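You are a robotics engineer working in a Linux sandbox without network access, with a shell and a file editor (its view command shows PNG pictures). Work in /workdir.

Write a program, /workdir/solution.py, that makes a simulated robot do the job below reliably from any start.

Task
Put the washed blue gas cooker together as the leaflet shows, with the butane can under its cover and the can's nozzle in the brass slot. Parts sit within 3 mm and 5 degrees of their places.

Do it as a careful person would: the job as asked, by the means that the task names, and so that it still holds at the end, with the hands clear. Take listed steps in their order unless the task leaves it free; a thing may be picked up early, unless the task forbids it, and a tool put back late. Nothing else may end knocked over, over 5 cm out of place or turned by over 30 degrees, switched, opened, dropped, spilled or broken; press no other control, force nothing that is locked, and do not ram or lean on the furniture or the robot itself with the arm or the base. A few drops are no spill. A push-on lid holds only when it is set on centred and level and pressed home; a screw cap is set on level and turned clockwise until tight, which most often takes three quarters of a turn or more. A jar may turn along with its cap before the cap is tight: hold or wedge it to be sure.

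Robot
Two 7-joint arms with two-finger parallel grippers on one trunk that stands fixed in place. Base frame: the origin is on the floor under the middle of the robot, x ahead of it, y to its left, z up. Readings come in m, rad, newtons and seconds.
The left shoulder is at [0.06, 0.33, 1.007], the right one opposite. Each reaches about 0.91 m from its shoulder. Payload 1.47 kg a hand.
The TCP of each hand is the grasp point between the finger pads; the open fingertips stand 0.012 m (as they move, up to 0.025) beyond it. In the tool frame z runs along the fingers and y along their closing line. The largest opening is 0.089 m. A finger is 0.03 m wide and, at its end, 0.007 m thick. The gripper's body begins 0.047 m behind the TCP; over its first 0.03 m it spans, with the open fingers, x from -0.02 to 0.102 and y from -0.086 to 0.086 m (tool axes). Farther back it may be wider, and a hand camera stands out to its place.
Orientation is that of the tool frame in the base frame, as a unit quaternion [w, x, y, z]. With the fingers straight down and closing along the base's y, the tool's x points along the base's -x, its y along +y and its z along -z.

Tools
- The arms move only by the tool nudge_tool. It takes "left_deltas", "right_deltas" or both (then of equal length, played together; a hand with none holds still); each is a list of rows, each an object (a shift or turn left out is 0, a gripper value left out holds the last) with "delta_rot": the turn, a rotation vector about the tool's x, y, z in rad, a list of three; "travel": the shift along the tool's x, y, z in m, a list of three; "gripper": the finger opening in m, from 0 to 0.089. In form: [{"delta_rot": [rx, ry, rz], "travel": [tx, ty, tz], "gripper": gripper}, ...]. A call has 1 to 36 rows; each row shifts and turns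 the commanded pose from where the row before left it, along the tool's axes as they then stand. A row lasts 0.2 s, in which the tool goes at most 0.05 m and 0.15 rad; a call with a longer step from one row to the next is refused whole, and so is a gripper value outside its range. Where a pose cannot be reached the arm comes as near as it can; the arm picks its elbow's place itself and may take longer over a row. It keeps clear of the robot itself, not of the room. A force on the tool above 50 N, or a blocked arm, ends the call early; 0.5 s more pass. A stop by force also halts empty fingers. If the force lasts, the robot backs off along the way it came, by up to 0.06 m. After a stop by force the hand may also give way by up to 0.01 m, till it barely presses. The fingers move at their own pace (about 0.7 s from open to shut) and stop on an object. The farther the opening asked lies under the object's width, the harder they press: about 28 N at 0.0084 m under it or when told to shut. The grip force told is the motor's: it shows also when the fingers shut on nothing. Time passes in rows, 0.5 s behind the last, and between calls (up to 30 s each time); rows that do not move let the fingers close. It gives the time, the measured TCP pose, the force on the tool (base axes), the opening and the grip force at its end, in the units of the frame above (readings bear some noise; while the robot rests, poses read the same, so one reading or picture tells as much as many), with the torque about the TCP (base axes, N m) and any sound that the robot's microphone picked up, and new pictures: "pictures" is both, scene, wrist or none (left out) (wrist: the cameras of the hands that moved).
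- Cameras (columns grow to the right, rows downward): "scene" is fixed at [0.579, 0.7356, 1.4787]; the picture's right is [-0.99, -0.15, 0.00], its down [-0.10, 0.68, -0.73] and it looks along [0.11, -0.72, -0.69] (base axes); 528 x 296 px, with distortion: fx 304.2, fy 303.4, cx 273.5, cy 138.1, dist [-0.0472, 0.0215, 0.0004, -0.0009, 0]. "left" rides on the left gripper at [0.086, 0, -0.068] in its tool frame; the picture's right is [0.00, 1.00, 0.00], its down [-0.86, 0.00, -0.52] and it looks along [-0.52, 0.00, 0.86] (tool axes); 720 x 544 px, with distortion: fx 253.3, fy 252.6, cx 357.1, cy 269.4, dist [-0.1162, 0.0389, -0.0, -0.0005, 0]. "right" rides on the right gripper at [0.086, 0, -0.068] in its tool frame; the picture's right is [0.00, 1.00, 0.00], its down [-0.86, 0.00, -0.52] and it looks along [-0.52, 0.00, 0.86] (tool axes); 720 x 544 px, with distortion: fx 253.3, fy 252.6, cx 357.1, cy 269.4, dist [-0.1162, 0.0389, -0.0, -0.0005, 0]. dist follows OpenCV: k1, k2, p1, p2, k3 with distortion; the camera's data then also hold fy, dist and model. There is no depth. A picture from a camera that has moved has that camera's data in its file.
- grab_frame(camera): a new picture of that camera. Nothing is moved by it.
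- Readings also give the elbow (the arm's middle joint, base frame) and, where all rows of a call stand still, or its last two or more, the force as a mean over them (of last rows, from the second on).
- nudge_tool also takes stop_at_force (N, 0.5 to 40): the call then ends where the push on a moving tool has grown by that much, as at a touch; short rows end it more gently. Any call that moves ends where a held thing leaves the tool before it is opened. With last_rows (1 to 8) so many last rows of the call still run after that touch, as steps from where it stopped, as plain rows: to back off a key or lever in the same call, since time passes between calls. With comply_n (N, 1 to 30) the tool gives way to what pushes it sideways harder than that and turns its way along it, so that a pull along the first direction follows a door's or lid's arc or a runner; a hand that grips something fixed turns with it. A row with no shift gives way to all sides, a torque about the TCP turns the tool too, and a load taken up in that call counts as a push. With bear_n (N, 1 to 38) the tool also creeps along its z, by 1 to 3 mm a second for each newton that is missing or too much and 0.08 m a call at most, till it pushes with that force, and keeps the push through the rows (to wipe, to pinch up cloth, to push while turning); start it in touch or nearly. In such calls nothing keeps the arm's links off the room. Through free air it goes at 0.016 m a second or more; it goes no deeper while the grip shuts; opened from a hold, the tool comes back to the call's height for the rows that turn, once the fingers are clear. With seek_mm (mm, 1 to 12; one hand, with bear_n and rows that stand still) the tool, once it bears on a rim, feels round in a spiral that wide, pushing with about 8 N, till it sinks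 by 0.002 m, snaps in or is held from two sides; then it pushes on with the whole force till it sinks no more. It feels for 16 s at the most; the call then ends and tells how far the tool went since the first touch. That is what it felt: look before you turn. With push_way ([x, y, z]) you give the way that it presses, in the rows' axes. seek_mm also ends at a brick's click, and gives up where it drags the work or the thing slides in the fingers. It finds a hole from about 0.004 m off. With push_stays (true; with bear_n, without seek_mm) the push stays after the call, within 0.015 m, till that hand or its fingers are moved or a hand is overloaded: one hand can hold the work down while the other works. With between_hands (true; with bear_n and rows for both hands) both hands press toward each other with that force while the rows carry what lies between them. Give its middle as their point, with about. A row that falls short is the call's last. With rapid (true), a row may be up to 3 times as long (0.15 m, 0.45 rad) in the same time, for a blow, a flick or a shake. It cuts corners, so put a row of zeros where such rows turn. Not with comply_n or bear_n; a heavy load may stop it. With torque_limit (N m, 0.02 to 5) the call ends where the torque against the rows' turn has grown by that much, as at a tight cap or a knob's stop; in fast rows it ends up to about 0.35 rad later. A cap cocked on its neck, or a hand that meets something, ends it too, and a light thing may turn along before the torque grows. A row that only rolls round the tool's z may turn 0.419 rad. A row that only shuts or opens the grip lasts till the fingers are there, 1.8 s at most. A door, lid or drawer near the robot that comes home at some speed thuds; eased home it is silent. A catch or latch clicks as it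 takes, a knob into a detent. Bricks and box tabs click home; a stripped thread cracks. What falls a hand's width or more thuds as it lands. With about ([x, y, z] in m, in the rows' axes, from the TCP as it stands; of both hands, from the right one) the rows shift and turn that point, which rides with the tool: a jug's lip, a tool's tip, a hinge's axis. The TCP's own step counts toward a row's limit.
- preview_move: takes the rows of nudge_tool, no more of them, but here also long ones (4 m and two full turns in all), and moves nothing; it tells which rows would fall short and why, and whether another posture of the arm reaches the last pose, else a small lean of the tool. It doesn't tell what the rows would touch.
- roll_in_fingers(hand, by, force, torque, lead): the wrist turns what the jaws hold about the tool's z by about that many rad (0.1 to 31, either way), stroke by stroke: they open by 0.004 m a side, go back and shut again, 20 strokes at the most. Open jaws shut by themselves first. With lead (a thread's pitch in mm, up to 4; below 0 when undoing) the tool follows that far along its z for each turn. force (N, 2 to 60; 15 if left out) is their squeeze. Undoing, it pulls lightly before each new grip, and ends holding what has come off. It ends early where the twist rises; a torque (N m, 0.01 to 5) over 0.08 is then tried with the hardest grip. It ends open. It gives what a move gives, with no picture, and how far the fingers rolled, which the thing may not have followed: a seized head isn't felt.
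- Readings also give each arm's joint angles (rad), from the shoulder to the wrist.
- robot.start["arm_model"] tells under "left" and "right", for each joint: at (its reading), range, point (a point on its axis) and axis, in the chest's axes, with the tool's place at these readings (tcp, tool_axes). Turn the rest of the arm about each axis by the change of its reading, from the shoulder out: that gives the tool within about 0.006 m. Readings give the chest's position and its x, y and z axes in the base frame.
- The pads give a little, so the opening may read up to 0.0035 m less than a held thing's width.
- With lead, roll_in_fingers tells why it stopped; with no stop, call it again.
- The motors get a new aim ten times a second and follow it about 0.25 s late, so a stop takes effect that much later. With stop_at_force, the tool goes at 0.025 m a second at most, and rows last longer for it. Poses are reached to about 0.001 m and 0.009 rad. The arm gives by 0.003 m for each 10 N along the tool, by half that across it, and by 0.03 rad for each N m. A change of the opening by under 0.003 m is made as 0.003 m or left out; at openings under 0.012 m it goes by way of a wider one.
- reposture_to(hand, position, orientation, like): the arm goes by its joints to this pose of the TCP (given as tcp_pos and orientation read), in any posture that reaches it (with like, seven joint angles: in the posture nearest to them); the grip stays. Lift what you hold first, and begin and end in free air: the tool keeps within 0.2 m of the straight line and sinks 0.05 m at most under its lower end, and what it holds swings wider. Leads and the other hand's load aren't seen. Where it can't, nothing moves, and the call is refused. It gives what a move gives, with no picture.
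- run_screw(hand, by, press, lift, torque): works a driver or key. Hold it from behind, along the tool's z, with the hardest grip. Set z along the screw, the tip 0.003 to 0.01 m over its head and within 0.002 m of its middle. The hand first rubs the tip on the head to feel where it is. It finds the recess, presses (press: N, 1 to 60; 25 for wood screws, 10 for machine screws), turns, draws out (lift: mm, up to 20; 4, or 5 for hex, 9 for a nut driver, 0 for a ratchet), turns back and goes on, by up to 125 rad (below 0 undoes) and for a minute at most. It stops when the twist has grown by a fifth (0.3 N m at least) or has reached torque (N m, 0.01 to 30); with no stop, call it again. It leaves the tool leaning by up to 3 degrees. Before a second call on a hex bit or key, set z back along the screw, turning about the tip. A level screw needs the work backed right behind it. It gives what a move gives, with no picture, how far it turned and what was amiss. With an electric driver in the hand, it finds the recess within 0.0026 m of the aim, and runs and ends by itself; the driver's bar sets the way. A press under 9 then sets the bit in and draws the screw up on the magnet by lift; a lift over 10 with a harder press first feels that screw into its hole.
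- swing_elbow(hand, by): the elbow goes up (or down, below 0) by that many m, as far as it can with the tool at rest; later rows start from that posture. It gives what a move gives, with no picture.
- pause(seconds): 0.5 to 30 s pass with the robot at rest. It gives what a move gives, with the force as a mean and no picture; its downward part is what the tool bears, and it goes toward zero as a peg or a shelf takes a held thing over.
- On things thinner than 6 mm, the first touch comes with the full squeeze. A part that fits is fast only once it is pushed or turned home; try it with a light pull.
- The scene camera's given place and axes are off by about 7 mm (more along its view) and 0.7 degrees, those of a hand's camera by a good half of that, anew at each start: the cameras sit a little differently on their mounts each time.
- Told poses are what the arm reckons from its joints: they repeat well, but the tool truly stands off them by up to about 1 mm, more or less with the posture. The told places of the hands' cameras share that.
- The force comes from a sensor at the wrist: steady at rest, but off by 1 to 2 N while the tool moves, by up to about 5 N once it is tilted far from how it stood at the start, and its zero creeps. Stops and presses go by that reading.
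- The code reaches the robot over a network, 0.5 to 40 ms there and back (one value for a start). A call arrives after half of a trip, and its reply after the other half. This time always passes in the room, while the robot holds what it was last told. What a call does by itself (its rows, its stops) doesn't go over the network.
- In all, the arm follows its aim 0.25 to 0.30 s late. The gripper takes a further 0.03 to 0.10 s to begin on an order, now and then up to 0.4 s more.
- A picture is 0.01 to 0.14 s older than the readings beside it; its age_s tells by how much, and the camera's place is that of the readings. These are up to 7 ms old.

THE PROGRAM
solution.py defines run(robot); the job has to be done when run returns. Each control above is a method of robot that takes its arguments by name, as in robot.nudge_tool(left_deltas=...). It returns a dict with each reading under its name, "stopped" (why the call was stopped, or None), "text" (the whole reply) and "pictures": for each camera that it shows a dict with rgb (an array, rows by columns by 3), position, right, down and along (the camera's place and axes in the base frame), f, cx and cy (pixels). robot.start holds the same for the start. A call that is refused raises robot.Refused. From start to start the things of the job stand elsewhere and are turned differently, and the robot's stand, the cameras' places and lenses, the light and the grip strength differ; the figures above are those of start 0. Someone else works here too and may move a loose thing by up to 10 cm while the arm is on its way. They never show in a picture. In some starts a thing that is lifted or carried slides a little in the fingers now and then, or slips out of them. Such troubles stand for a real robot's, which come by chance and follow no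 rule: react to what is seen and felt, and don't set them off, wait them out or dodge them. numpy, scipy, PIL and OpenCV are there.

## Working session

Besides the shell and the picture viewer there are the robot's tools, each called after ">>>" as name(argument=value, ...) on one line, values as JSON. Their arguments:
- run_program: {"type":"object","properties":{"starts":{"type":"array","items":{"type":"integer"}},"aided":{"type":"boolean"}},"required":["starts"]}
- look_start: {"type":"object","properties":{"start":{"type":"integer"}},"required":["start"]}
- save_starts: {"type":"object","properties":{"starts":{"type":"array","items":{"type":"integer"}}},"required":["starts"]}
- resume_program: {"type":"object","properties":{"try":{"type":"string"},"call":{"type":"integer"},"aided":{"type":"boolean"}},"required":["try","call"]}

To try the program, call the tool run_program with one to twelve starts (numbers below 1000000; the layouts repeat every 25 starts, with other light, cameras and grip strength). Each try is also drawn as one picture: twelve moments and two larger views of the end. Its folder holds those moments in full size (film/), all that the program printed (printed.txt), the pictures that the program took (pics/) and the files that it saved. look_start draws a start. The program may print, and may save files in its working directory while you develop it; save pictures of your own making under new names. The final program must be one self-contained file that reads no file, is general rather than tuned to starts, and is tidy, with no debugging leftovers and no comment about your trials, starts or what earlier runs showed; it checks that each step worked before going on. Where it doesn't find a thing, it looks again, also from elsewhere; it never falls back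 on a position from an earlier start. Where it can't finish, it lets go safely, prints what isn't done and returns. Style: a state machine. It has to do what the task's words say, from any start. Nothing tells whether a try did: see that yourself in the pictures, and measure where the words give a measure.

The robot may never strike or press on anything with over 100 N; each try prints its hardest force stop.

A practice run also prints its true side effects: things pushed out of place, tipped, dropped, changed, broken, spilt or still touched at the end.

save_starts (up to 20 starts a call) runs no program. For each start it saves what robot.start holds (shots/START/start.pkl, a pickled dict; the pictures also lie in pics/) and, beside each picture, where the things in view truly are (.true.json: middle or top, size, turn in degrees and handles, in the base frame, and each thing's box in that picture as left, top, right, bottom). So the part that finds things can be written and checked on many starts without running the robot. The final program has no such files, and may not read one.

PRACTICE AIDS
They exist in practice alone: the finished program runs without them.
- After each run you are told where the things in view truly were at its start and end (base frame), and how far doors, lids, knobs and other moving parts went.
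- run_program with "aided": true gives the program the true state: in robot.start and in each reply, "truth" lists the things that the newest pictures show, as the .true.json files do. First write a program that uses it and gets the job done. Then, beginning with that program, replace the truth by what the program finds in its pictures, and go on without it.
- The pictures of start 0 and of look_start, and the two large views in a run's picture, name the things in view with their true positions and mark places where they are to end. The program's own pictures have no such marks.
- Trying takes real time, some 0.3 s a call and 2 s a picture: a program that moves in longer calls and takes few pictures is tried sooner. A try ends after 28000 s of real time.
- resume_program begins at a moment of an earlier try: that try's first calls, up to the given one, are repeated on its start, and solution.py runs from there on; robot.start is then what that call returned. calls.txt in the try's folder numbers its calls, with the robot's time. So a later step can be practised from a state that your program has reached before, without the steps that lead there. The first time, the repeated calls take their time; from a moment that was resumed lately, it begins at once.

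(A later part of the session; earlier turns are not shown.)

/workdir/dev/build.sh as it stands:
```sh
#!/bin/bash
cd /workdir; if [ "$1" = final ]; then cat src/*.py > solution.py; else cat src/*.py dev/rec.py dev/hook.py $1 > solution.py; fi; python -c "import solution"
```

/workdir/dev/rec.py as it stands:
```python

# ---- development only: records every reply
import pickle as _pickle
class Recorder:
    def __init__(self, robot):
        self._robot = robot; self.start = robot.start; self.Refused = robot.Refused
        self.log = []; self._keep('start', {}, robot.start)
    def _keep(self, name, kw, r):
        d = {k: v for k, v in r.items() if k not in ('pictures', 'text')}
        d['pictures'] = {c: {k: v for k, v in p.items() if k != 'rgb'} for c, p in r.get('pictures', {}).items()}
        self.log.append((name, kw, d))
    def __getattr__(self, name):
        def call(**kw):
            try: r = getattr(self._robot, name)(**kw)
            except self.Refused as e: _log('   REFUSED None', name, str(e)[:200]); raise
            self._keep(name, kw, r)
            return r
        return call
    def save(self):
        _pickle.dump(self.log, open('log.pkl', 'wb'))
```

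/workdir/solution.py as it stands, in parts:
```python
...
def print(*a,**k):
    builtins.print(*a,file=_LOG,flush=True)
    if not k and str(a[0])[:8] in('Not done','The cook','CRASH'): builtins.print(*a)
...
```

```bash
cd /workdir; cut -c1-170 runs/051_start2147/dev.log; awk 'length>120' src/*.py; dev/build.sh final; cp solution.py solution_v30.py.txt; rm -rf src_v30; cp -r src src_v30; diff solution_v29.py.txt solution.py; tail -3 solution.py
```

```text
#0 SURVEY
   board [611.8 -74.1 751.8] [-0.5 -2.4 -1.9] [-2.1 -2.   3.8]
#0 PLAN
#0 SEARCH
   seating can cover einf m0.12 s384 off[-0.4  0.5  0. ] err[56.5 98.5 27.5] yaw6.4 tilt0.0/153
   find can cover (<Lie.PUT_OUT: 0>,) None
   find can cover (<Lie.TOPPLED: 1>,) None
   find can cover (<Lie.PROPPED: 2>,) m0.63 s400 at[ 556.1 -240.8  829.6] err[-0.2  0.3 -0.9] yaw0.2 tilt153.2/153
#15 PLAN
#15 APPROACH can cover right cost0.0 lean27 spot=False
   find can cover (<Lie.TOPPLED: 1>,) m0.39 s137 at[ 554.  -269.1  834.9] err[-1.  -9.1 -0.1] yaw0.2 tilt180.0/153
   refind can cover m0.52 s131 moved[-0.3 -1.9 -0.6] err[-0.6 -2.2 -1.2] yaw0.1 tilt152.3/153
#18 GRASP
   there sc0.58 s76 d[0.2 0.5 0.2]
   opening 3.0 miss[ 0.2  0.1 -0.2]
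#25 LIFT
   held m0.47 s94 change[0.1 0.1 0.2][-0.4  0.8 -0.4] err[-0.4 -2.  -0.7] yaw0.7 tilt153.3/153
#29 CARRY
#29 HAND_OVER
   held m0.50 s100 change[-0.1  0.1 -0.2][0.1 0.1 0.2] err[0.3 1.4 1.5] yaw0.7 tilt90.7/91
   held m0.72 s91 change[-0.3  0.   0.2][ 0.1 -0.  -0. ] err[-2.  -0.7  1.4] yaw-0.9 tilt90.0/90
#49 CARRY
   held m0.76 s91 change[ 0.2 -0.  -0.4][-0.  0. -0.] err[-1.8 -1.2  1.3] yaw0.2 tilt0.2/0
   cooker sc0.79 s562 moved[-1.1 -0.8  0.2] err[-1.4 -1.   0.3] yaw0.1 tilt0.0/0
#54 ALIGN
   held m0.75 s91 change[-0.1  0.  -0.1][-0.  -0.2  0. ] err[-1.8 -0.4  1.5] yaw0.2 tilt0.3/0
   cooker sc0.80 s560 moved[-0.2  0.3  0.1] err[-1.5 -0.7  0.4] yaw0.1 tilt0.0/0
#56 INSERT
   #60 touch z878.0 F[ 0.2 -0.7  0.5] open14.1
   at[ 1.5 -0.5  1.2] F[ 0.2 -0.7  0.5]
#60 RELEASE
#65 INSPECT
   cooker sc0.80 s502 moved[-0.   0.1 -0.1] err[-1.6 -0.7  0.3] yaw0.1 tilt0.0/0
   refind cooker body m0.77 s502 moved[-0.   0.1 -0.1] err[-1.6 -0.7  0.3] yaw0.1 tilt0.0/0
   seating can cover e0.35 m0.74 s132 off[-0.2  1.   0. ] err[-1.5 -1.3  0.7] yaw0.2 tilt0.0/0
The can cover is in place.
#66 PLAN
#66 REVIEW
   #69 hop 
   #72 hop 
   cooker sc0.83 s1357 moved[ 1.5  0.6 -0.2] err[-0.1 -0.1  0.2] yaw0.0 tilt0.1/0
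   refind cooker body m0.82 s1357 moved[ 1.5  0.6 -0.2] err[-0.1 -0.1  0.2] yaw0.0 tilt0.1/0
   seating pan support e0.11 m0.79 s615 off[0.1 0.3 0. ] err[0.3 0.  0.6] yaw0.1 tilt0.1/0
   seating black cap e0.77 m0.77 s204 off[ 0.5 -0.2  2.1] err[-0.1 -0.3  0.6] yaw0.0 tilt1.5/0
   seating can cover e0.43 m0.84 s236 off[-0.7  1.  -0. ] err[ 0.  -0.2  0.5] yaw-0.0 tilt0.1/0
   #83 hop 
The cooker is put together.
492c492,493
<     way in, and may be let go from caught downward.  Its back grips take it when it lies on its back."""
---
>     way in, and may be let go from caught downward.  Its back grips take it when it lies on its back; if it is hollow,
>     a finger may then reach inside."""
497c498,499
<         self.grips, self.back_grips = ([grip for grip in some if self.fits(grip)] for some in (grips, back_grips))
---
>         self.grips = [grip for grip in grips if self.fits(grip)]
>         self.back_grips = [grip for grip in back_grips if self.shape.hollow or self.fits(grip)]
581c583,585
<              back_grips=[Grip(overturned(68) @ at(turn=90), 75.6, 28, lean, 88.5, 86) for lean in (-30, 0, 30)])
---
>              back_grips=[Grip(overturned(68) @ at(turn=90), 75.6, 28, lean, 88.5, 86) for lean in (-30, 0, 30)]
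>              + [Grip(overturned(68) @ wall @ at(turn=turn), 3, 44, lean, 28, 22)
>                 for wall in (at(x=36.3, turn=90), at(y=80.3)) for turn in (0, 180) for lean in (-30, 0, 30)])

def run(robot):
    Job(robot).run()
```

>>> run_program(starts=[2148,2149,2150,2151])

```text
start 2148: the program ran to its end; ended at 711 s after 438 calls; force stops 0; side effects: none; picture: runs/052_start2148/film.png
truly, at the start (base frame, m): blue cooker body middle [0.601, -0.11, 0.793], turned -90.0 degrees; round drip pan middle [0.685, 0.125, 0.76], turned -90.0 degrees; black pan support middle [0.68, -0.345, 0.78], turned -90.0 degrees; silver burner cup middle [0.472, 0.068, 0.764], turned 15.0 degrees; brass flame ring middle [0.493, 0.168, 0.76], turned -173.0 degrees; black burner cap middle [0.513, 0.304, 0.759], turned -1.0 degrees; green butane can middle [0.515, -0.355, 0.82], turned 179.0 degrees; blue can cover middle [0.516, -0.501, 0.794], turned 66.0 degrees; yellow prep board middle [0.61, -0.11, 0.746], turned -90.0 degrees
truly, at the end (base frame, m): blue cooker body middle [0.601, -0.11, 0.793], turned -90.0 degrees; round drip pan middle [0.61, -0.067, 0.826], turned -110.0 degrees; black pan support middle [0.611, -0.066, 0.849], turned -90.0 degrees; silver burner cup middle [0.61, -0.068, 0.833], turned -7.0 degrees; brass flame ring middle [0.61, -0.068, 0.847], turned 169.0 degrees; black burner cap middle [0.61, -0.068, 0.857], turned 77.0 degrees; blue can cover middle [0.61, -0.199, 0.82], turned 90.0 degrees
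Setback in LIFT: the part has left the hand.
The drip pan is in place.
The silver cup is in place.
The brass ring is in place.
The black cap is in place.
The pan support is in place.
Setback in CARRY: the part has left the hand.
The butane can is in place.
Setback in CARRY: the part has left the hand.
The can cover is in place.
The cooker is put together.

start 2149: the program ran to its end; ended at 458 s after 277 calls; force stops 0; side effects: none; picture: runs/052_start2149/film.png
truly, at the start (base frame, m): blue cooker body middle [0.651, -0.06, 0.793], turned -90.0 degrees; round drip pan middle [0.735, 0.175, 0.76], turned -90.0 degrees; black pan support middle [0.73, -0.295, 0.78], turned -90.0 degrees; silver burner cup middle [0.501, 0.193, 0.764], turned 140.0 degrees; brass flame ring middle [0.532, 0.356, 0.76], turned 82.0 degrees; black burner cap middle [0.637, 0.34, 0.759], turned 23.0 degrees; green butane can middle [0.562, -0.279, 0.82], turned -49.0 degrees; blue can cover middle [0.531, -0.437, 0.794], turned 8.0 degrees; yellow prep board middle [0.66, -0.06, 0.746], turned -90.0 degrees
truly, at the end (base frame, m): blue cooker body middle [0.651, -0.06, 0.793], turned -90.0 degrees; round drip pan middle [0.661, -0.017, 0.826], turned -100.0 degrees; black pan support middle [0.661, -0.017, 0.849], turned -90.0 degrees; silver burner cup middle [0.661, -0.018, 0.833], turned -157.0 degrees; brass flame ring middle [0.661, -0.018, 0.847], turned 159.0 degrees; black burner cap middle [0.661, -0.018, 0.857], turned 90.0 degrees; green butane can middle [0.655, -0.149, 0.81], turned 90.0 degrees; blue can cover middle [0.661, -0.148, 0.82], turned 90.0 degrees
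The drip pan is in place.
The silver cup is in place.
The brass ring is in place.
The black cap is in place.
The pan support is in place.
The butane can is in place.
The can cover is in place.
The cooker is put together.

start 2150: the program ran to its end; ended at 497 s after 288 calls; force stops 0; side effects: none; picture: runs/052_start2150/film.png
truly, at the start (base frame, m): blue cooker body middle [0.69, -0.009, 0.793], turned -91.0 degrees; round drip pan middle [0.779, 0.223, 0.76], turned -91.0 degrees; black pan support middle [0.763, -0.246, 0.78], turned -91.0 degrees; silver burner cup middle [0.53, 0.054, 0.76], turned 78.0 degrees; brass flame ring middle [0.729, 0.388, 0.76], turned 160.0 degrees; black burner cap middle [0.644, 0.36, 0.759], turned 81.0 degrees; green butane can middle [0.631, -0.209, 0.82], turned 39.0 degrees; blue can cover middle [0.633, -0.368, 0.794], turned 84.0 degrees
truly, at the end (base frame, m): blue cooker body middle [0.69, -0.009, 0.793], turned -91.0 degrees; round drip pan middle [0.7, 0.033, 0.826], turned -126.0 degrees; black pan support middle [0.699, 0.032, 0.849], turned -91.0 degrees; silver burner cup middle [0.699, 0.032, 0.833], turned 32.0 degrees; brass flame ring middle [0.699, 0.033, 0.847], turned 125.0 degrees; black burner cap middle [0.699, 0.033, 0.857], turned -70.0 degrees; blue can cover middle [0.696, -0.097, 0.82], turned -91.0 degrees
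The drip pan is in place.
The silver cup is in place.
The brass ring is in place.
Setback in LIFT: the part has left the hand.
The black cap is in place.
The pan support is in place.
The butane can is in place.
The can cover is in place.
The cooker is put together.

start 2151: the program ran to its end; ended at 595 s after 353 calls; force stops 0; side effects: none; picture: runs/052_start2151/film.png
truly, at the start (base frame, m): blue cooker body middle [0.739, 0.117, 0.793], turned 2.0 degrees; round drip pan middle [0.785, 0.325, 0.76], turned -90.0 degrees; black pan support middle [0.754, -0.119, 0.78], turned -81.0 degrees; silver burner cup middle [0.53, 0.398, 0.761], turned -80.0 degrees; brass flame ring middle [0.71, 0.511, 0.76], turned 140.0 degrees; black burner cap middle [0.594, 0.546, 0.75], turned 154.0 degrees; green butane can middle [0.584, -0.117, 0.82], turned 101.0 degrees; blue can cover middle [0.721, -0.316, 0.794], turned 162.0 degrees
truly, at the end (base frame, m): blue cooker body middle [0.671, 0.118, 0.793], turned -1.0 degrees; round drip pan middle [0.63, 0.128, 0.826], turned -102.0 degrees; black pan support middle [0.63, 0.128, 0.849], turned -2.0 degrees; silver burner cup middle [0.63, 0.128, 0.833], turned 175.0 degrees; brass flame ring middle [0.63, 0.128, 0.847], turned 111.0 degrees; black burner cap middle [0.63, 0.128, 0.857], turned 82.0 degrees; blue can cover middle [0.76, 0.126, 0.82], turned 179.0 degrees
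The drip pan is in place.
The silver cup is in place.
The brass ring is in place.
The black cap is in place.
The pan support is in place.
The butane can is in place.
The can cover is in place.
The cooker is put together.
```

>>> run_program(starts=[2152,2153,2154,2155,2156,2157,2158,2159])

```text
start 2152: the program ran to its end; ended at 445 s after 257 calls; force stops 0; side effects: none; picture: runs/053_start2152/film.png
truly, at the start (base frame, m): blue cooker body middle [0.552, -0.058, 0.793], turned -6.0 degrees; round drip pan middle [0.662, 0.179, 0.76], turned -77.0 degrees; black pan support middle [0.68, -0.295, 0.78], turned -90.0 degrees; silver burner cup middle [0.451, 0.155, 0.764], turned -57.0 degrees; brass flame ring middle [0.603, 0.335, 0.76], turned -176.0 degrees; black burner cap middle [0.513, 0.245, 0.759], turned -57.0 degrees; green butane can middle [0.507, -0.305, 0.82], turned 13.0 degrees; blue can cover middle [0.603, -0.465, 0.794], turned 3.0 degrees; yellow prep board middle [0.61, -0.06, 0.746], turned -90.0 degrees
truly, at the end (base frame, m): blue cooker body middle [0.553, -0.057, 0.793], turned -6.0 degrees; round drip pan middle [0.513, -0.044, 0.826], turned -110.0 degrees; black pan support middle [0.512, -0.043, 0.849], turned -96.0 degrees; silver burner cup middle [0.513, -0.043, 0.833], turned -74.0 degrees; brass flame ring middle [0.513, -0.044, 0.847], turned 141.0 degrees; black burner cap middle [0.513, -0.044, 0.857], turned -101.0 degrees; green butane can middle [0.642, -0.061, 0.81], turned -6.0 degrees; blue can cover middle [0.642, -0.059, 0.82], turned -6.0 degrees
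The drip pan is in place.
The silver cup is in place.
The brass ring is in place.
The black cap is in place.
The pan support is in place.
The butane can is in place.
The can cover is in place.
The cooker is put together.

start 2153: the program ran to its end; ended at 491 s after 293 calls; force stops 0; side effects: none; picture: runs/053_start2153/film.png
truly, at the start (base frame, m): blue cooker body middle [0.593, -0.021, 0.793], turned -91.0 degrees; round drip pan middle [0.68, 0.213, 0.76], turned -91.0 degrees; black pan support middle [0.67, -0.257, 0.78], turned -91.0 degrees; silver burner cup middle [0.449, 0.167, 0.764], turned 79.0 degrees; brass flame ring middle [0.533, 0.317, 0.76], turned 89.0 degrees; black burner cap middle [0.524, 0.431, 0.754], turned -127.0 degrees; green butane can middle [0.452, -0.246, 0.82], turned 77.0 degrees; blue can cover middle [0.578, -0.391, 0.794], turned -91.0 degrees; yellow prep board middle [0.602, -0.021, 0.746], turned -91.0 degrees
truly, at the end (base frame, m): blue cooker body middle [0.593, -0.021, 0.793], turned -91.0 degrees; round drip pan middle [0.602, 0.02, 0.826], turned -105.0 degrees; black pan support middle [0.603, 0.021, 0.849], turned -91.0 degrees; silver burner cup middle [0.602, 0.02, 0.833], turned 67.0 degrees; brass flame ring middle [0.602, 0.02, 0.847], turned 72.0 degrees; black burner cap middle [0.602, 0.02, 0.857], turned -164.0 degrees; green butane can middle [0.596, -0.11, 0.81], turned -91.0 degrees; blue can cover middle [0.601, -0.109, 0.82], turned -91.0 degrees
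The drip pan is in place.
The silver cup is in place.
The brass ring is in place.
Setback in LIFT: the part has left the hand.
The black cap is in place.
The pan support is in place.
The butane can is in place.
The can cover is in place.
The cooker is put together.

start 2154: the program ran to its end; ended at 448 s after 262 calls; force stops 0; side effects: none; picture: runs/053_start2154/film.png
truly, at the start (base frame, m): blue cooker body middle [0.679, 0.008, 0.793], turned 88.0 degrees; round drip pan middle [0.785, 0.225, 0.76], turned -90.0 degrees; black pan support middle [0.78, -0.245, 0.78], turned -90.0 degrees; silver burner cup middle [0.553, 0.358, 0.764], turned -176.0 degrees; brass flame ring middle [0.661, 0.264, 0.76], turned -87.0 degrees; black burner cap middle [0.653, 0.383, 0.759], turned 30.0 degrees; green butane can middle [0.665, -0.187, 0.82], turned 12.0 degrees; blue can cover middle [0.69, -0.42, 0.794], turned 150.0 degrees
truly, at the end (base frame, m): blue cooker body middle [0.679, 0.008, 0.793], turned 88.0 degrees; round drip pan middle [0.67, -0.034, 0.826], turned -115.0 degrees; black pan support middle [0.669, -0.033, 0.849], turned -92.0 degrees; silver burner cup middle [0.669, -0.034, 0.833], turned -131.0 degrees; brass flame ring middle [0.669, -0.034, 0.847], turned -116.0 degrees; black burner cap middle [0.669, -0.034, 0.857], turned 112.0 degrees; blue can cover middle [0.674, 0.097, 0.82], turned 88.0 degrees
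The drip pan is in place.
The silver cup is in place.
The brass ring is in place.
The black cap is in place.
The pan support is in place.
The butane can is in place.
The can cover is in place.
The cooker is put together.

start 2155: the program ran to its end; ended at 466 s after 283 calls; force stops 0; side effects: none; picture: runs/053_start2155/film.png
truly, at the start (base frame, m): blue cooker body middle [0.651, -0.11, 0.793], turned -90.0 degrees; round drip pan middle [0.735, 0.125, 0.76], turned -90.0 degrees; black pan support middle [0.742, -0.343, 0.78], turned 81.0 degrees; silver burner cup middle [0.503, -0.081, 0.764], turned 83.0 degrees; brass flame ring middle [0.538, 0.154, 0.76], turned -102.0 degrees; black burner cap middle [0.719, 0.27, 0.759], turned -65.0 degrees; green butane can middle [0.503, -0.165, 0.82], turned -9.0 degrees; blue can cover middle [0.567, -0.46, 0.794], turned -142.0 degrees; yellow prep board middle [0.66, -0.11, 0.746], turned -90.0 degrees
truly, at the end (base frame, m): blue cooker body middle [0.651, -0.11, 0.793], turned -90.0 degrees; round drip pan middle [0.661, -0.067, 0.826], turned -118.0 degrees; black pan support middle [0.66, -0.068, 0.849], turned 90.0 degrees; silver burner cup middle [0.66, -0.068, 0.833], turned 72.0 degrees; brass flame ring middle [0.661, -0.067, 0.847], turned -132.0 degrees; black burner cap middle [0.661, -0.067, 0.857], turned -86.0 degrees; blue can cover middle [0.66, -0.198, 0.82], turned 90.0 degrees
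The drip pan is in place.
The silver cup is in place.
The brass ring is in place.
The black cap is in place.
The pan support is in place.
The butane can is in place.
The can cover is in place.
The cooker is put together.

start 2156: the program ran to its end; ended at 525 s after 309 calls; force stops 0; side effects: none; picture: runs/053_start2156/film.png
truly, at the start (base frame, m): blue cooker body middle [0.675, 0.03, 0.793], turned 1.0 degrees; round drip pan middle [0.768, 0.287, 0.76], turned -91.0 degrees; black pan support middle [0.754, -0.183, 0.78], turned -91.0 degrees; silver burner cup middle [0.555, 0.247, 0.764], turned 84.0 degrees; brass flame ring middle [0.653, 0.348, 0.76], turned 75.0 degrees; black burner cap middle [0.607, 0.44, 0.759], turned -16.0 degrees; green butane can middle [0.579, -0.175, 0.82], turned 146.0 degrees; blue can cover middle [0.758, -0.352, 0.794], turned -109.0 degrees; yellow prep board middle [0.688, 0.053, 0.746], turned -91.0 degrees
truly, at the end (base frame, m): blue cooker body middle [0.674, 0.029, 0.793], turned 0.0 degrees; round drip pan middle [0.633, 0.038, 0.826], turned -108.0 degrees; black pan support middle [0.631, 0.039, 0.849], turned -90.0 degrees; silver burner cup middle [0.633, 0.038, 0.833], turned 69.0 degrees; brass flame ring middle [0.633, 0.038, 0.847], turned 34.0 degrees; black burner cap middle [0.633, 0.038, 0.857], turned -60.0 degrees; blue can cover middle [0.763, 0.039, 0.82], turned -180.0 degrees
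The drip pan is in place.
Setback in CARRY: the part has left the hand.
The silver cup is in place.
The brass ring is in place.
The black cap is in place.
The pan support is in place.
The butane can is in place.
The can cover is in place.
The cooker is put together.

start 2157: the program ran to its end; ended at 517 s after 335 calls; force stops 0; side effects: none; picture: runs/053_start2157/film.png
truly, at the start (base frame, m): blue cooker body middle [0.601, -0.01, 0.793], turned -90.0 degrees; round drip pan middle [0.652, 0.22, 0.76], turned 104.0 degrees; black pan support middle [0.68, -0.245, 0.78], turned -90.0 degrees; silver burner cup middle [0.429, 0.157, 0.761], turned -102.0 degrees; brass flame ring middle [0.623, 0.392, 0.76], turned 106.0 degrees; black burner cap middle [0.537, 0.421, 0.759], turned 117.0 degrees; green butane can middle [0.531, -0.227, 0.82], turned -41.0 degrees; blue can cover middle [0.501, -0.394, 0.794], turned 92.0 degrees; yellow prep board middle [0.61, -0.01, 0.746], turned -90.0 degrees
truly, at the end (base frame, m): blue cooker body middle [0.601, -0.01, 0.793], turned -90.0 degrees; round drip pan middle [0.611, 0.032, 0.826], turned -135.0 degrees; black pan support middle [0.61, 0.032, 0.849], turned -90.0 degrees; silver burner cup middle [0.61, 0.032, 0.833], turned 154.0 degrees; brass flame ring middle [0.611, 0.031, 0.847], turned 64.0 degrees; black burner cap middle [0.611, 0.031, 0.857], turned 82.0 degrees; blue can cover middle [0.61, -0.099, 0.82], turned 90.0 degrees
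The drip pan is in place.
The silver cup is in place.
The brass ring is in place.
The black cap is in place.
The pan support is in place.
The butane can is in place.
The can cover is in place.
The cooker is put together.

start 2158: the program ran to its end; ended at 482 s after 278 calls; force stops 0; side effects: none; picture: runs/053_start2158/film.png
truly, at the start (base frame, m): blue cooker body middle [0.651, -0.06, 0.793], turned -90.0 degrees; round drip pan middle [0.735, 0.175, 0.76], turned -90.0 degrees; black pan support middle [0.73, -0.295, 0.78], turned -90.0 degrees; silver burner cup middle [0.575, 0.12, 0.764], turned -90.0 degrees; brass flame ring middle [0.55, 0.218, 0.76], turned 143.0 degrees; black burner cap middle [0.548, 0.333, 0.759], turned -62.0 degrees; green butane can middle [0.566, -0.24, 0.82], turned -172.0 degrees; blue can cover middle [0.716, -0.463, 0.794], turned -113.0 degrees; yellow prep board middle [0.66, -0.06, 0.746], turned -90.0 degrees
truly, at the end (base frame, m): blue cooker body middle [0.651, -0.06, 0.793], turned -90.0 degrees; round drip pan middle [0.661, -0.018, 0.826], turned 171.0 degrees; black pan support middle [0.66, -0.017, 0.849], turned -90.0 degrees; silver burner cup middle [0.66, -0.018, 0.833], turned -94.0 degrees; brass flame ring middle [0.66, -0.017, 0.847], turned 113.0 degrees; black burner cap middle [0.661, -0.017, 0.857], turned 149.0 degrees; blue can cover middle [0.66, -0.149, 0.82], turned -90.0 degrees
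The drip pan is in place.
The silver cup is in place.
The brass ring is in place.
The black cap is in place.
The pan support is in place.
The butane can is in place.
The can cover is in place.
The cooker is put together.

start 2159: the program ran to its end; ended at 515 s after 302 calls; force stops 0; side effects: none; picture: runs/053_start2159/film.png
truly, at the start (base frame, m): blue cooker body middle [0.629, -0.068, 0.793], turned 22.0 degrees; round drip pan middle [0.735, 0.175, 0.76], turned -90.0 degrees; black pan support middle [0.73, -0.295, 0.78], turned -90.0 degrees; silver burner cup middle [0.53, 0.206, 0.764], turned -166.0 degrees; brass flame ring middle [0.53, 0.395, 0.755], turned 150.0 degrees; black burner cap middle [0.643, 0.313, 0.759], turned -4.0 degrees; green butane can middle [0.522, -0.268, 0.82], turned -78.0 degrees; blue can cover middle [0.686, -0.468, 0.794], turned 75.0 degrees; yellow prep board middle [0.66, -0.06, 0.746], turned -90.0 degrees
truly, at the end (base frame, m): blue cooker body middle [0.629, -0.068, 0.793], turned 22.0 degrees; round drip pan middle [0.586, -0.076, 0.826], turned -117.0 degrees; black pan support middle [0.587, -0.076, 0.849], turned -69.0 degrees; silver burner cup middle [0.587, -0.076, 0.833], turned -179.0 degrees; brass flame ring middle [0.586, -0.076, 0.847], turned 79.0 degrees; black burner cap middle [0.586, -0.076, 0.857], turned -45.0 degrees; blue can cover middle [0.707, -0.028, 0.82], turned -158.0 degrees
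The drip pan is in place.
The silver cup is in place.
The brass ring is in place.
The black cap is in place.
The pan support is in place.
The butane can is in place.
The can cover is in place.
The cooker is put together.
```

```bash
cd /workdir && python3 - <<'E'
import glob,cv2,numpy as np
tiles=[]
for d in sorted(glob.glob('runs/05[23]_start*')):
    for f in sorted(glob.glob(d+'/pics/*.png'))[::-1]:
        im=cv2.imread(f); b,g,r=[im[...,k].astype(int) for k in range(3)]
        green=((g>r+35)&(g>b+15)).astype(np.uint8); brass=(r>b+70)&(g<0.82*r)&(g>0.45*r)
        n,lab,st,cen=cv2.connectedComponentsWithStats(green)
        if n<2: continue
        k=1+st[1:,4].argmax(); x,y=cen[k].astype(int)
        if st[k,4]<1500: continue
        x0,y0=np.clip(x-170,0,380),np.clip(y-170,0,204)
        if brass[y0:y0+340,x0:x0+340].sum()<900: continue
        t=im[y0:y0+340,x0:x0+340].copy(); cv2.putText(t,d[-4:]+' '+f.split('/')[-1][:3],(4,18),0,0.6,(0,0,255),2); tiles.append(t); break
    else: print('none',d)
while len(tiles)%4: tiles.append(0*tiles[0])
cv2.imwrite('/tmp/m1.png',np.vstack([np.hstack(tiles[i:i+4]) for i in range(0,len(tiles),4)]))
# offsets of the true end places in the body's frame: body, then pan, support, cup, ring, cap, cover
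E={2148:((.601,-.11,-90),[(.61,-.067),(.611,-.066),(.61,-.068),(.61,-.068),(.61,-.068),(.61,-.199)]),
2149:((.651,-.06,-90),[(.661,-.017),(.661,-.017),(.661,-.018),(.661,-.018),(.661,-.018),(.661,-.148)]),
2150:((.69,-.009,-91),[(.7,.033),(.699,.032),(.699,.032),(.699,.033),(.699,.033),(.696,-.097)]),
2151:((.671,.118,-1),[(.63,.128)]*5+[(.76,.126)]),
2152:((.553,-.057,-6),[(.513,-.044),(.512,-.043),(.513,-.043),(.513,-.044),(.513,-.044),(.642,-.059)]),
2153:((.593,-.021,-91),[(.602,.02),(.603,.021),(.602,.02),(.602,.02),(.602,.02),(.601,-.109)]),
2154:((.679,.008,88),[(.67,-.034),(.669,-.033),(.669,-.034),(.669,-.034),(.669,-.034),(.674,.097)]),
2155:((.651,-.11,-90),[(.661,-.067),(.66,-.068),(.66,-.068),(.661,-.067),(.661,-.067),(.66,-.198)]),
2156:((.674,.029,0),[(.633,.038),(.631,.039),(.633,.038),(.633,.038),(.633,.038),(.763,.039)]),
2157:((.601,-.01,-90),[(.611,.032),(.61,.032),(.61,.032),(.611,.031),(.611,.031),(.61,-.099)]),
2158:((.651,-.06,-90),[(.661,-.018),(.66,-.017),(.66,-.018),(.66,-.017),(.661,-.017),(.66,-.149)]),
2159:((.629,-.068,22),[(.586,-.076),(.587,-.076),(.587,-.076),(.586,-.076),(.586,-.076),(.707,-.028)])}
for s,((x,y,a),ps) in E.items():
    a=np.radians(a); R=np.array([[np.cos(a),-np.sin(a)],[np.sin(a),np.cos(a)]])
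    loc=(np.array(ps)-[x,y])@R*1000-np.array([(-42.3,9.3)]*5+[(87.8,9.3)])
    print(s,np.linalg.norm(loc,axis=1).round(1))
E
cmp solution.py solution_v30.py.txt && cmp solution.py runs/053_start2159/solution.py && echo same; grep -c "left the hand" runs/05[23]_*/printed.txt; grep -n -i "truth\|dev\.\|open(\|pickle\|trial\|start [0-9]" solution.py
```

```text
none runs/052_start2151
none runs/053_start2156
2148 [0.8 1.8 0.4 0.4 0.4 1.2]
2149 [1.  1.  0.8 0.8 0.8 0.7]
2150 [0.1 1.5 1.5 1.  1.  1.8]
2151 [1.1 1.1 1.1 1.1 1.1 1.1]
2152 [1.3 0.3 1.1 1.3 1.3 2.2]
2153 [1.5 0.1 1.5 1.5 1.5 0.2]
2154 [1.8 1.2 0.8 0.8 0.8 1.5]
2155 [1.  0.4 0.4 1.  1.  0.4]
2156 [1.3 1.  1.3 1.3 1.3 1.4]
2157 [0.8 0.4 0.4 1.5 1.5 1.2]
2158 [0.8 0.8 0.4 0.8 1.  1.2]
2159 [0.8 1.  1.  0.8 0.8 1.5]
same
runs/052_start2148/printed.txt:3
runs/052_start2149/printed.txt:0
runs/052_start2150/printed.txt:1
runs/052_start2151/printed.txt:0
runs/053_start2152/printed.txt:0
runs/053_start2153/printed.txt:1
runs/053_start2154/printed.txt:0
runs/053_start2155/printed.txt:0
runs/053_start2156/printed.txt:1
runs/053_start2157/printed.txt:0
runs/053_start2158/printed.txt:0
runs/053_start2159/printed.txt:0
```

View /tmp/m1.png

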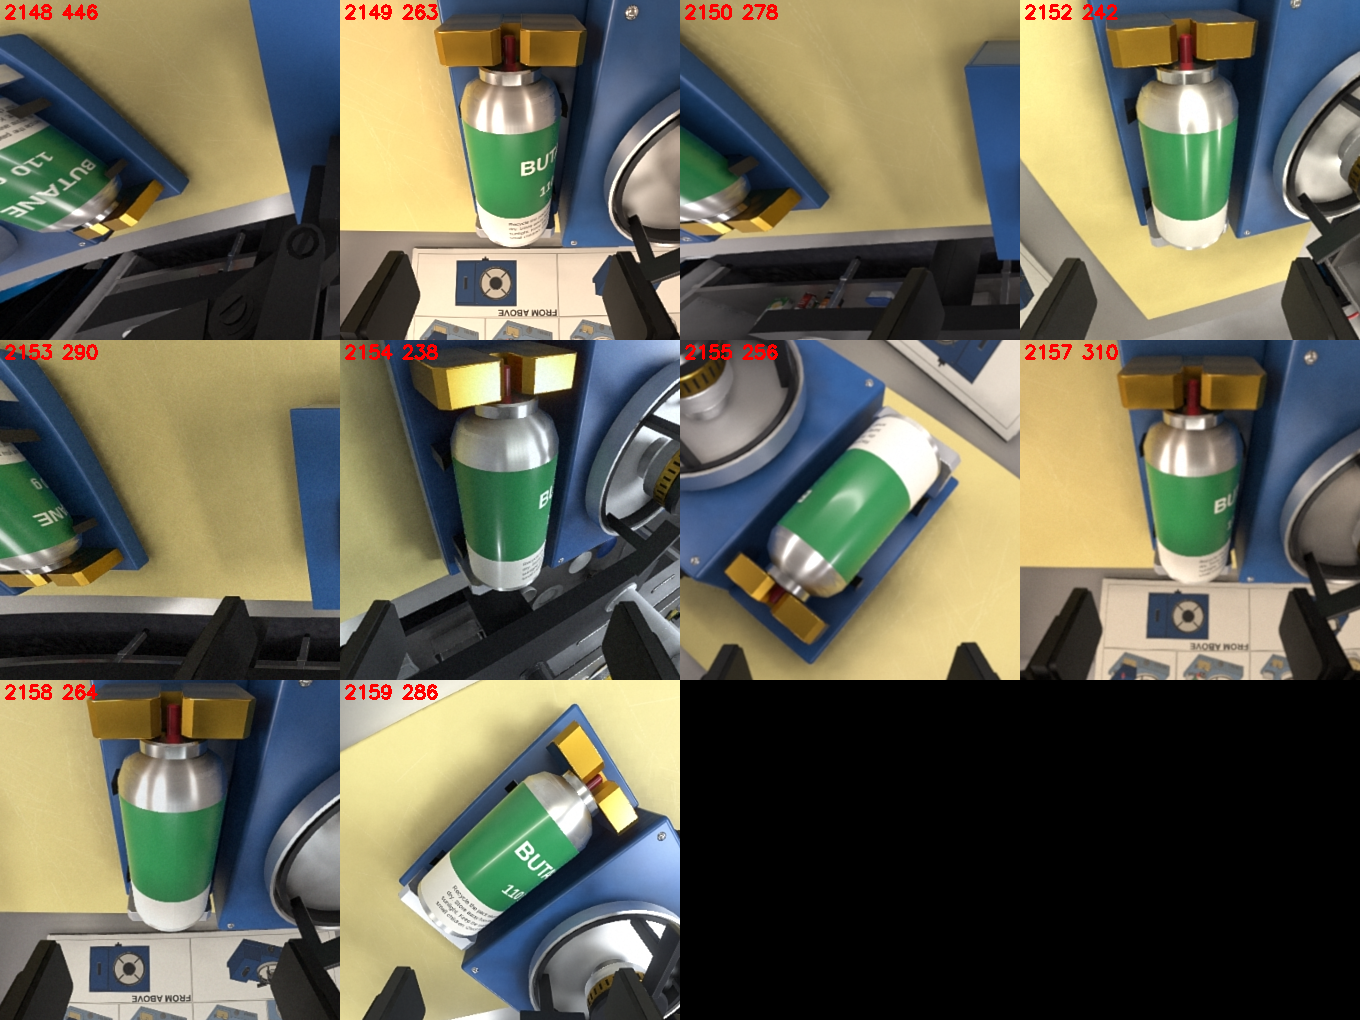

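```bash
cd /workdir && python3 - <<'E'
import glob,cv2,numpy as np
rows=[]
for s in (2148,2150,2151,2153,2156):
    d=glob.glob(f'runs/05[23]_start{s}')[0]; tiles=[]
    for f in sorted(glob.glob(d+'/pics/*.png'))[::-1]:
        im=cv2.imread(f); b,g,r=[im[...,k].astype(int) for k in range(3)]
        n,lab,st,cen=cv2.connectedComponentsWithStats(((g>r+25)&(g>b+8)).astype(np.uint8))
        if n<2: continue
        k=1+st[1:,4].argmax(); x,y=cen[k].astype(int)
        if st[k,4]<1200 or not 130<x<590: continue
        x0,y0=np.clip(x-170,0,380),np.clip(y-190,0,204)
        t=im[y0:y0+340,x0:x0+340].copy(); cv2.putText(t,d[-4:]+' '+f.split('/')[-1][:3],(4,18),0,0.6,(0,0,255),2); tiles.append(t)
        if len(tiles)==3: break
    rows.append(np.vstack(tiles))
cv2.imwrite('/tmp/m2.png',np.hstack(rows))
E
```

```text
(no output)
```

View /tmp/m2.png

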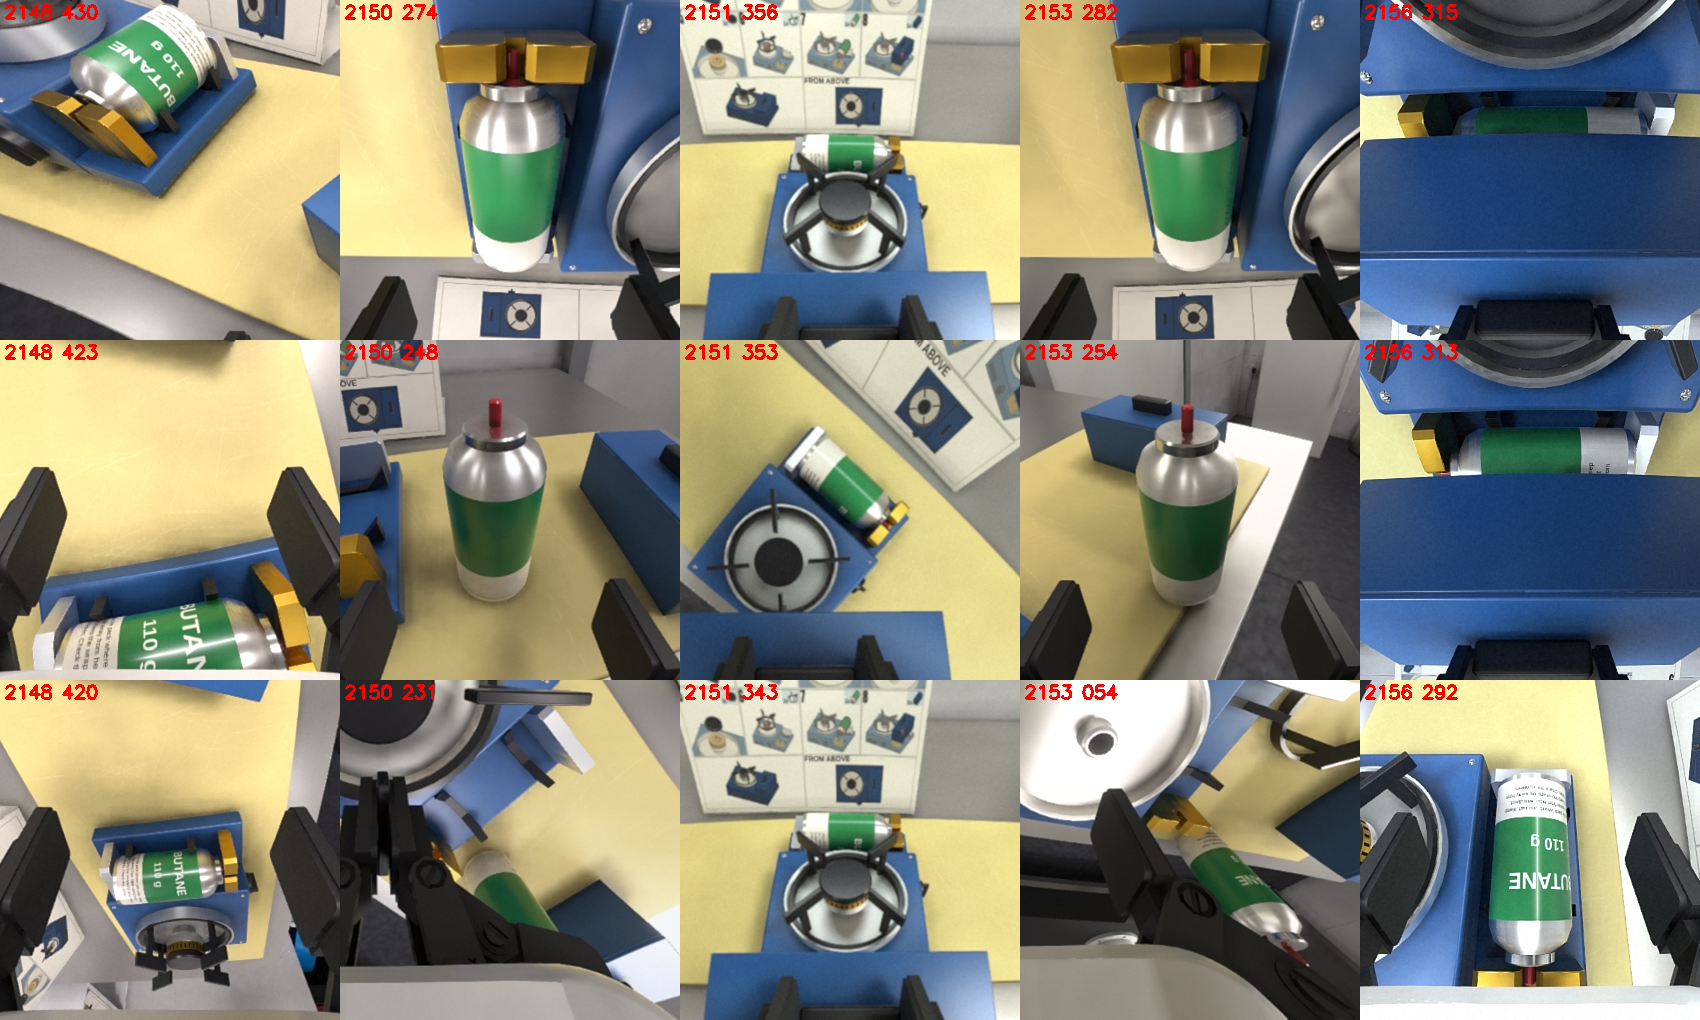

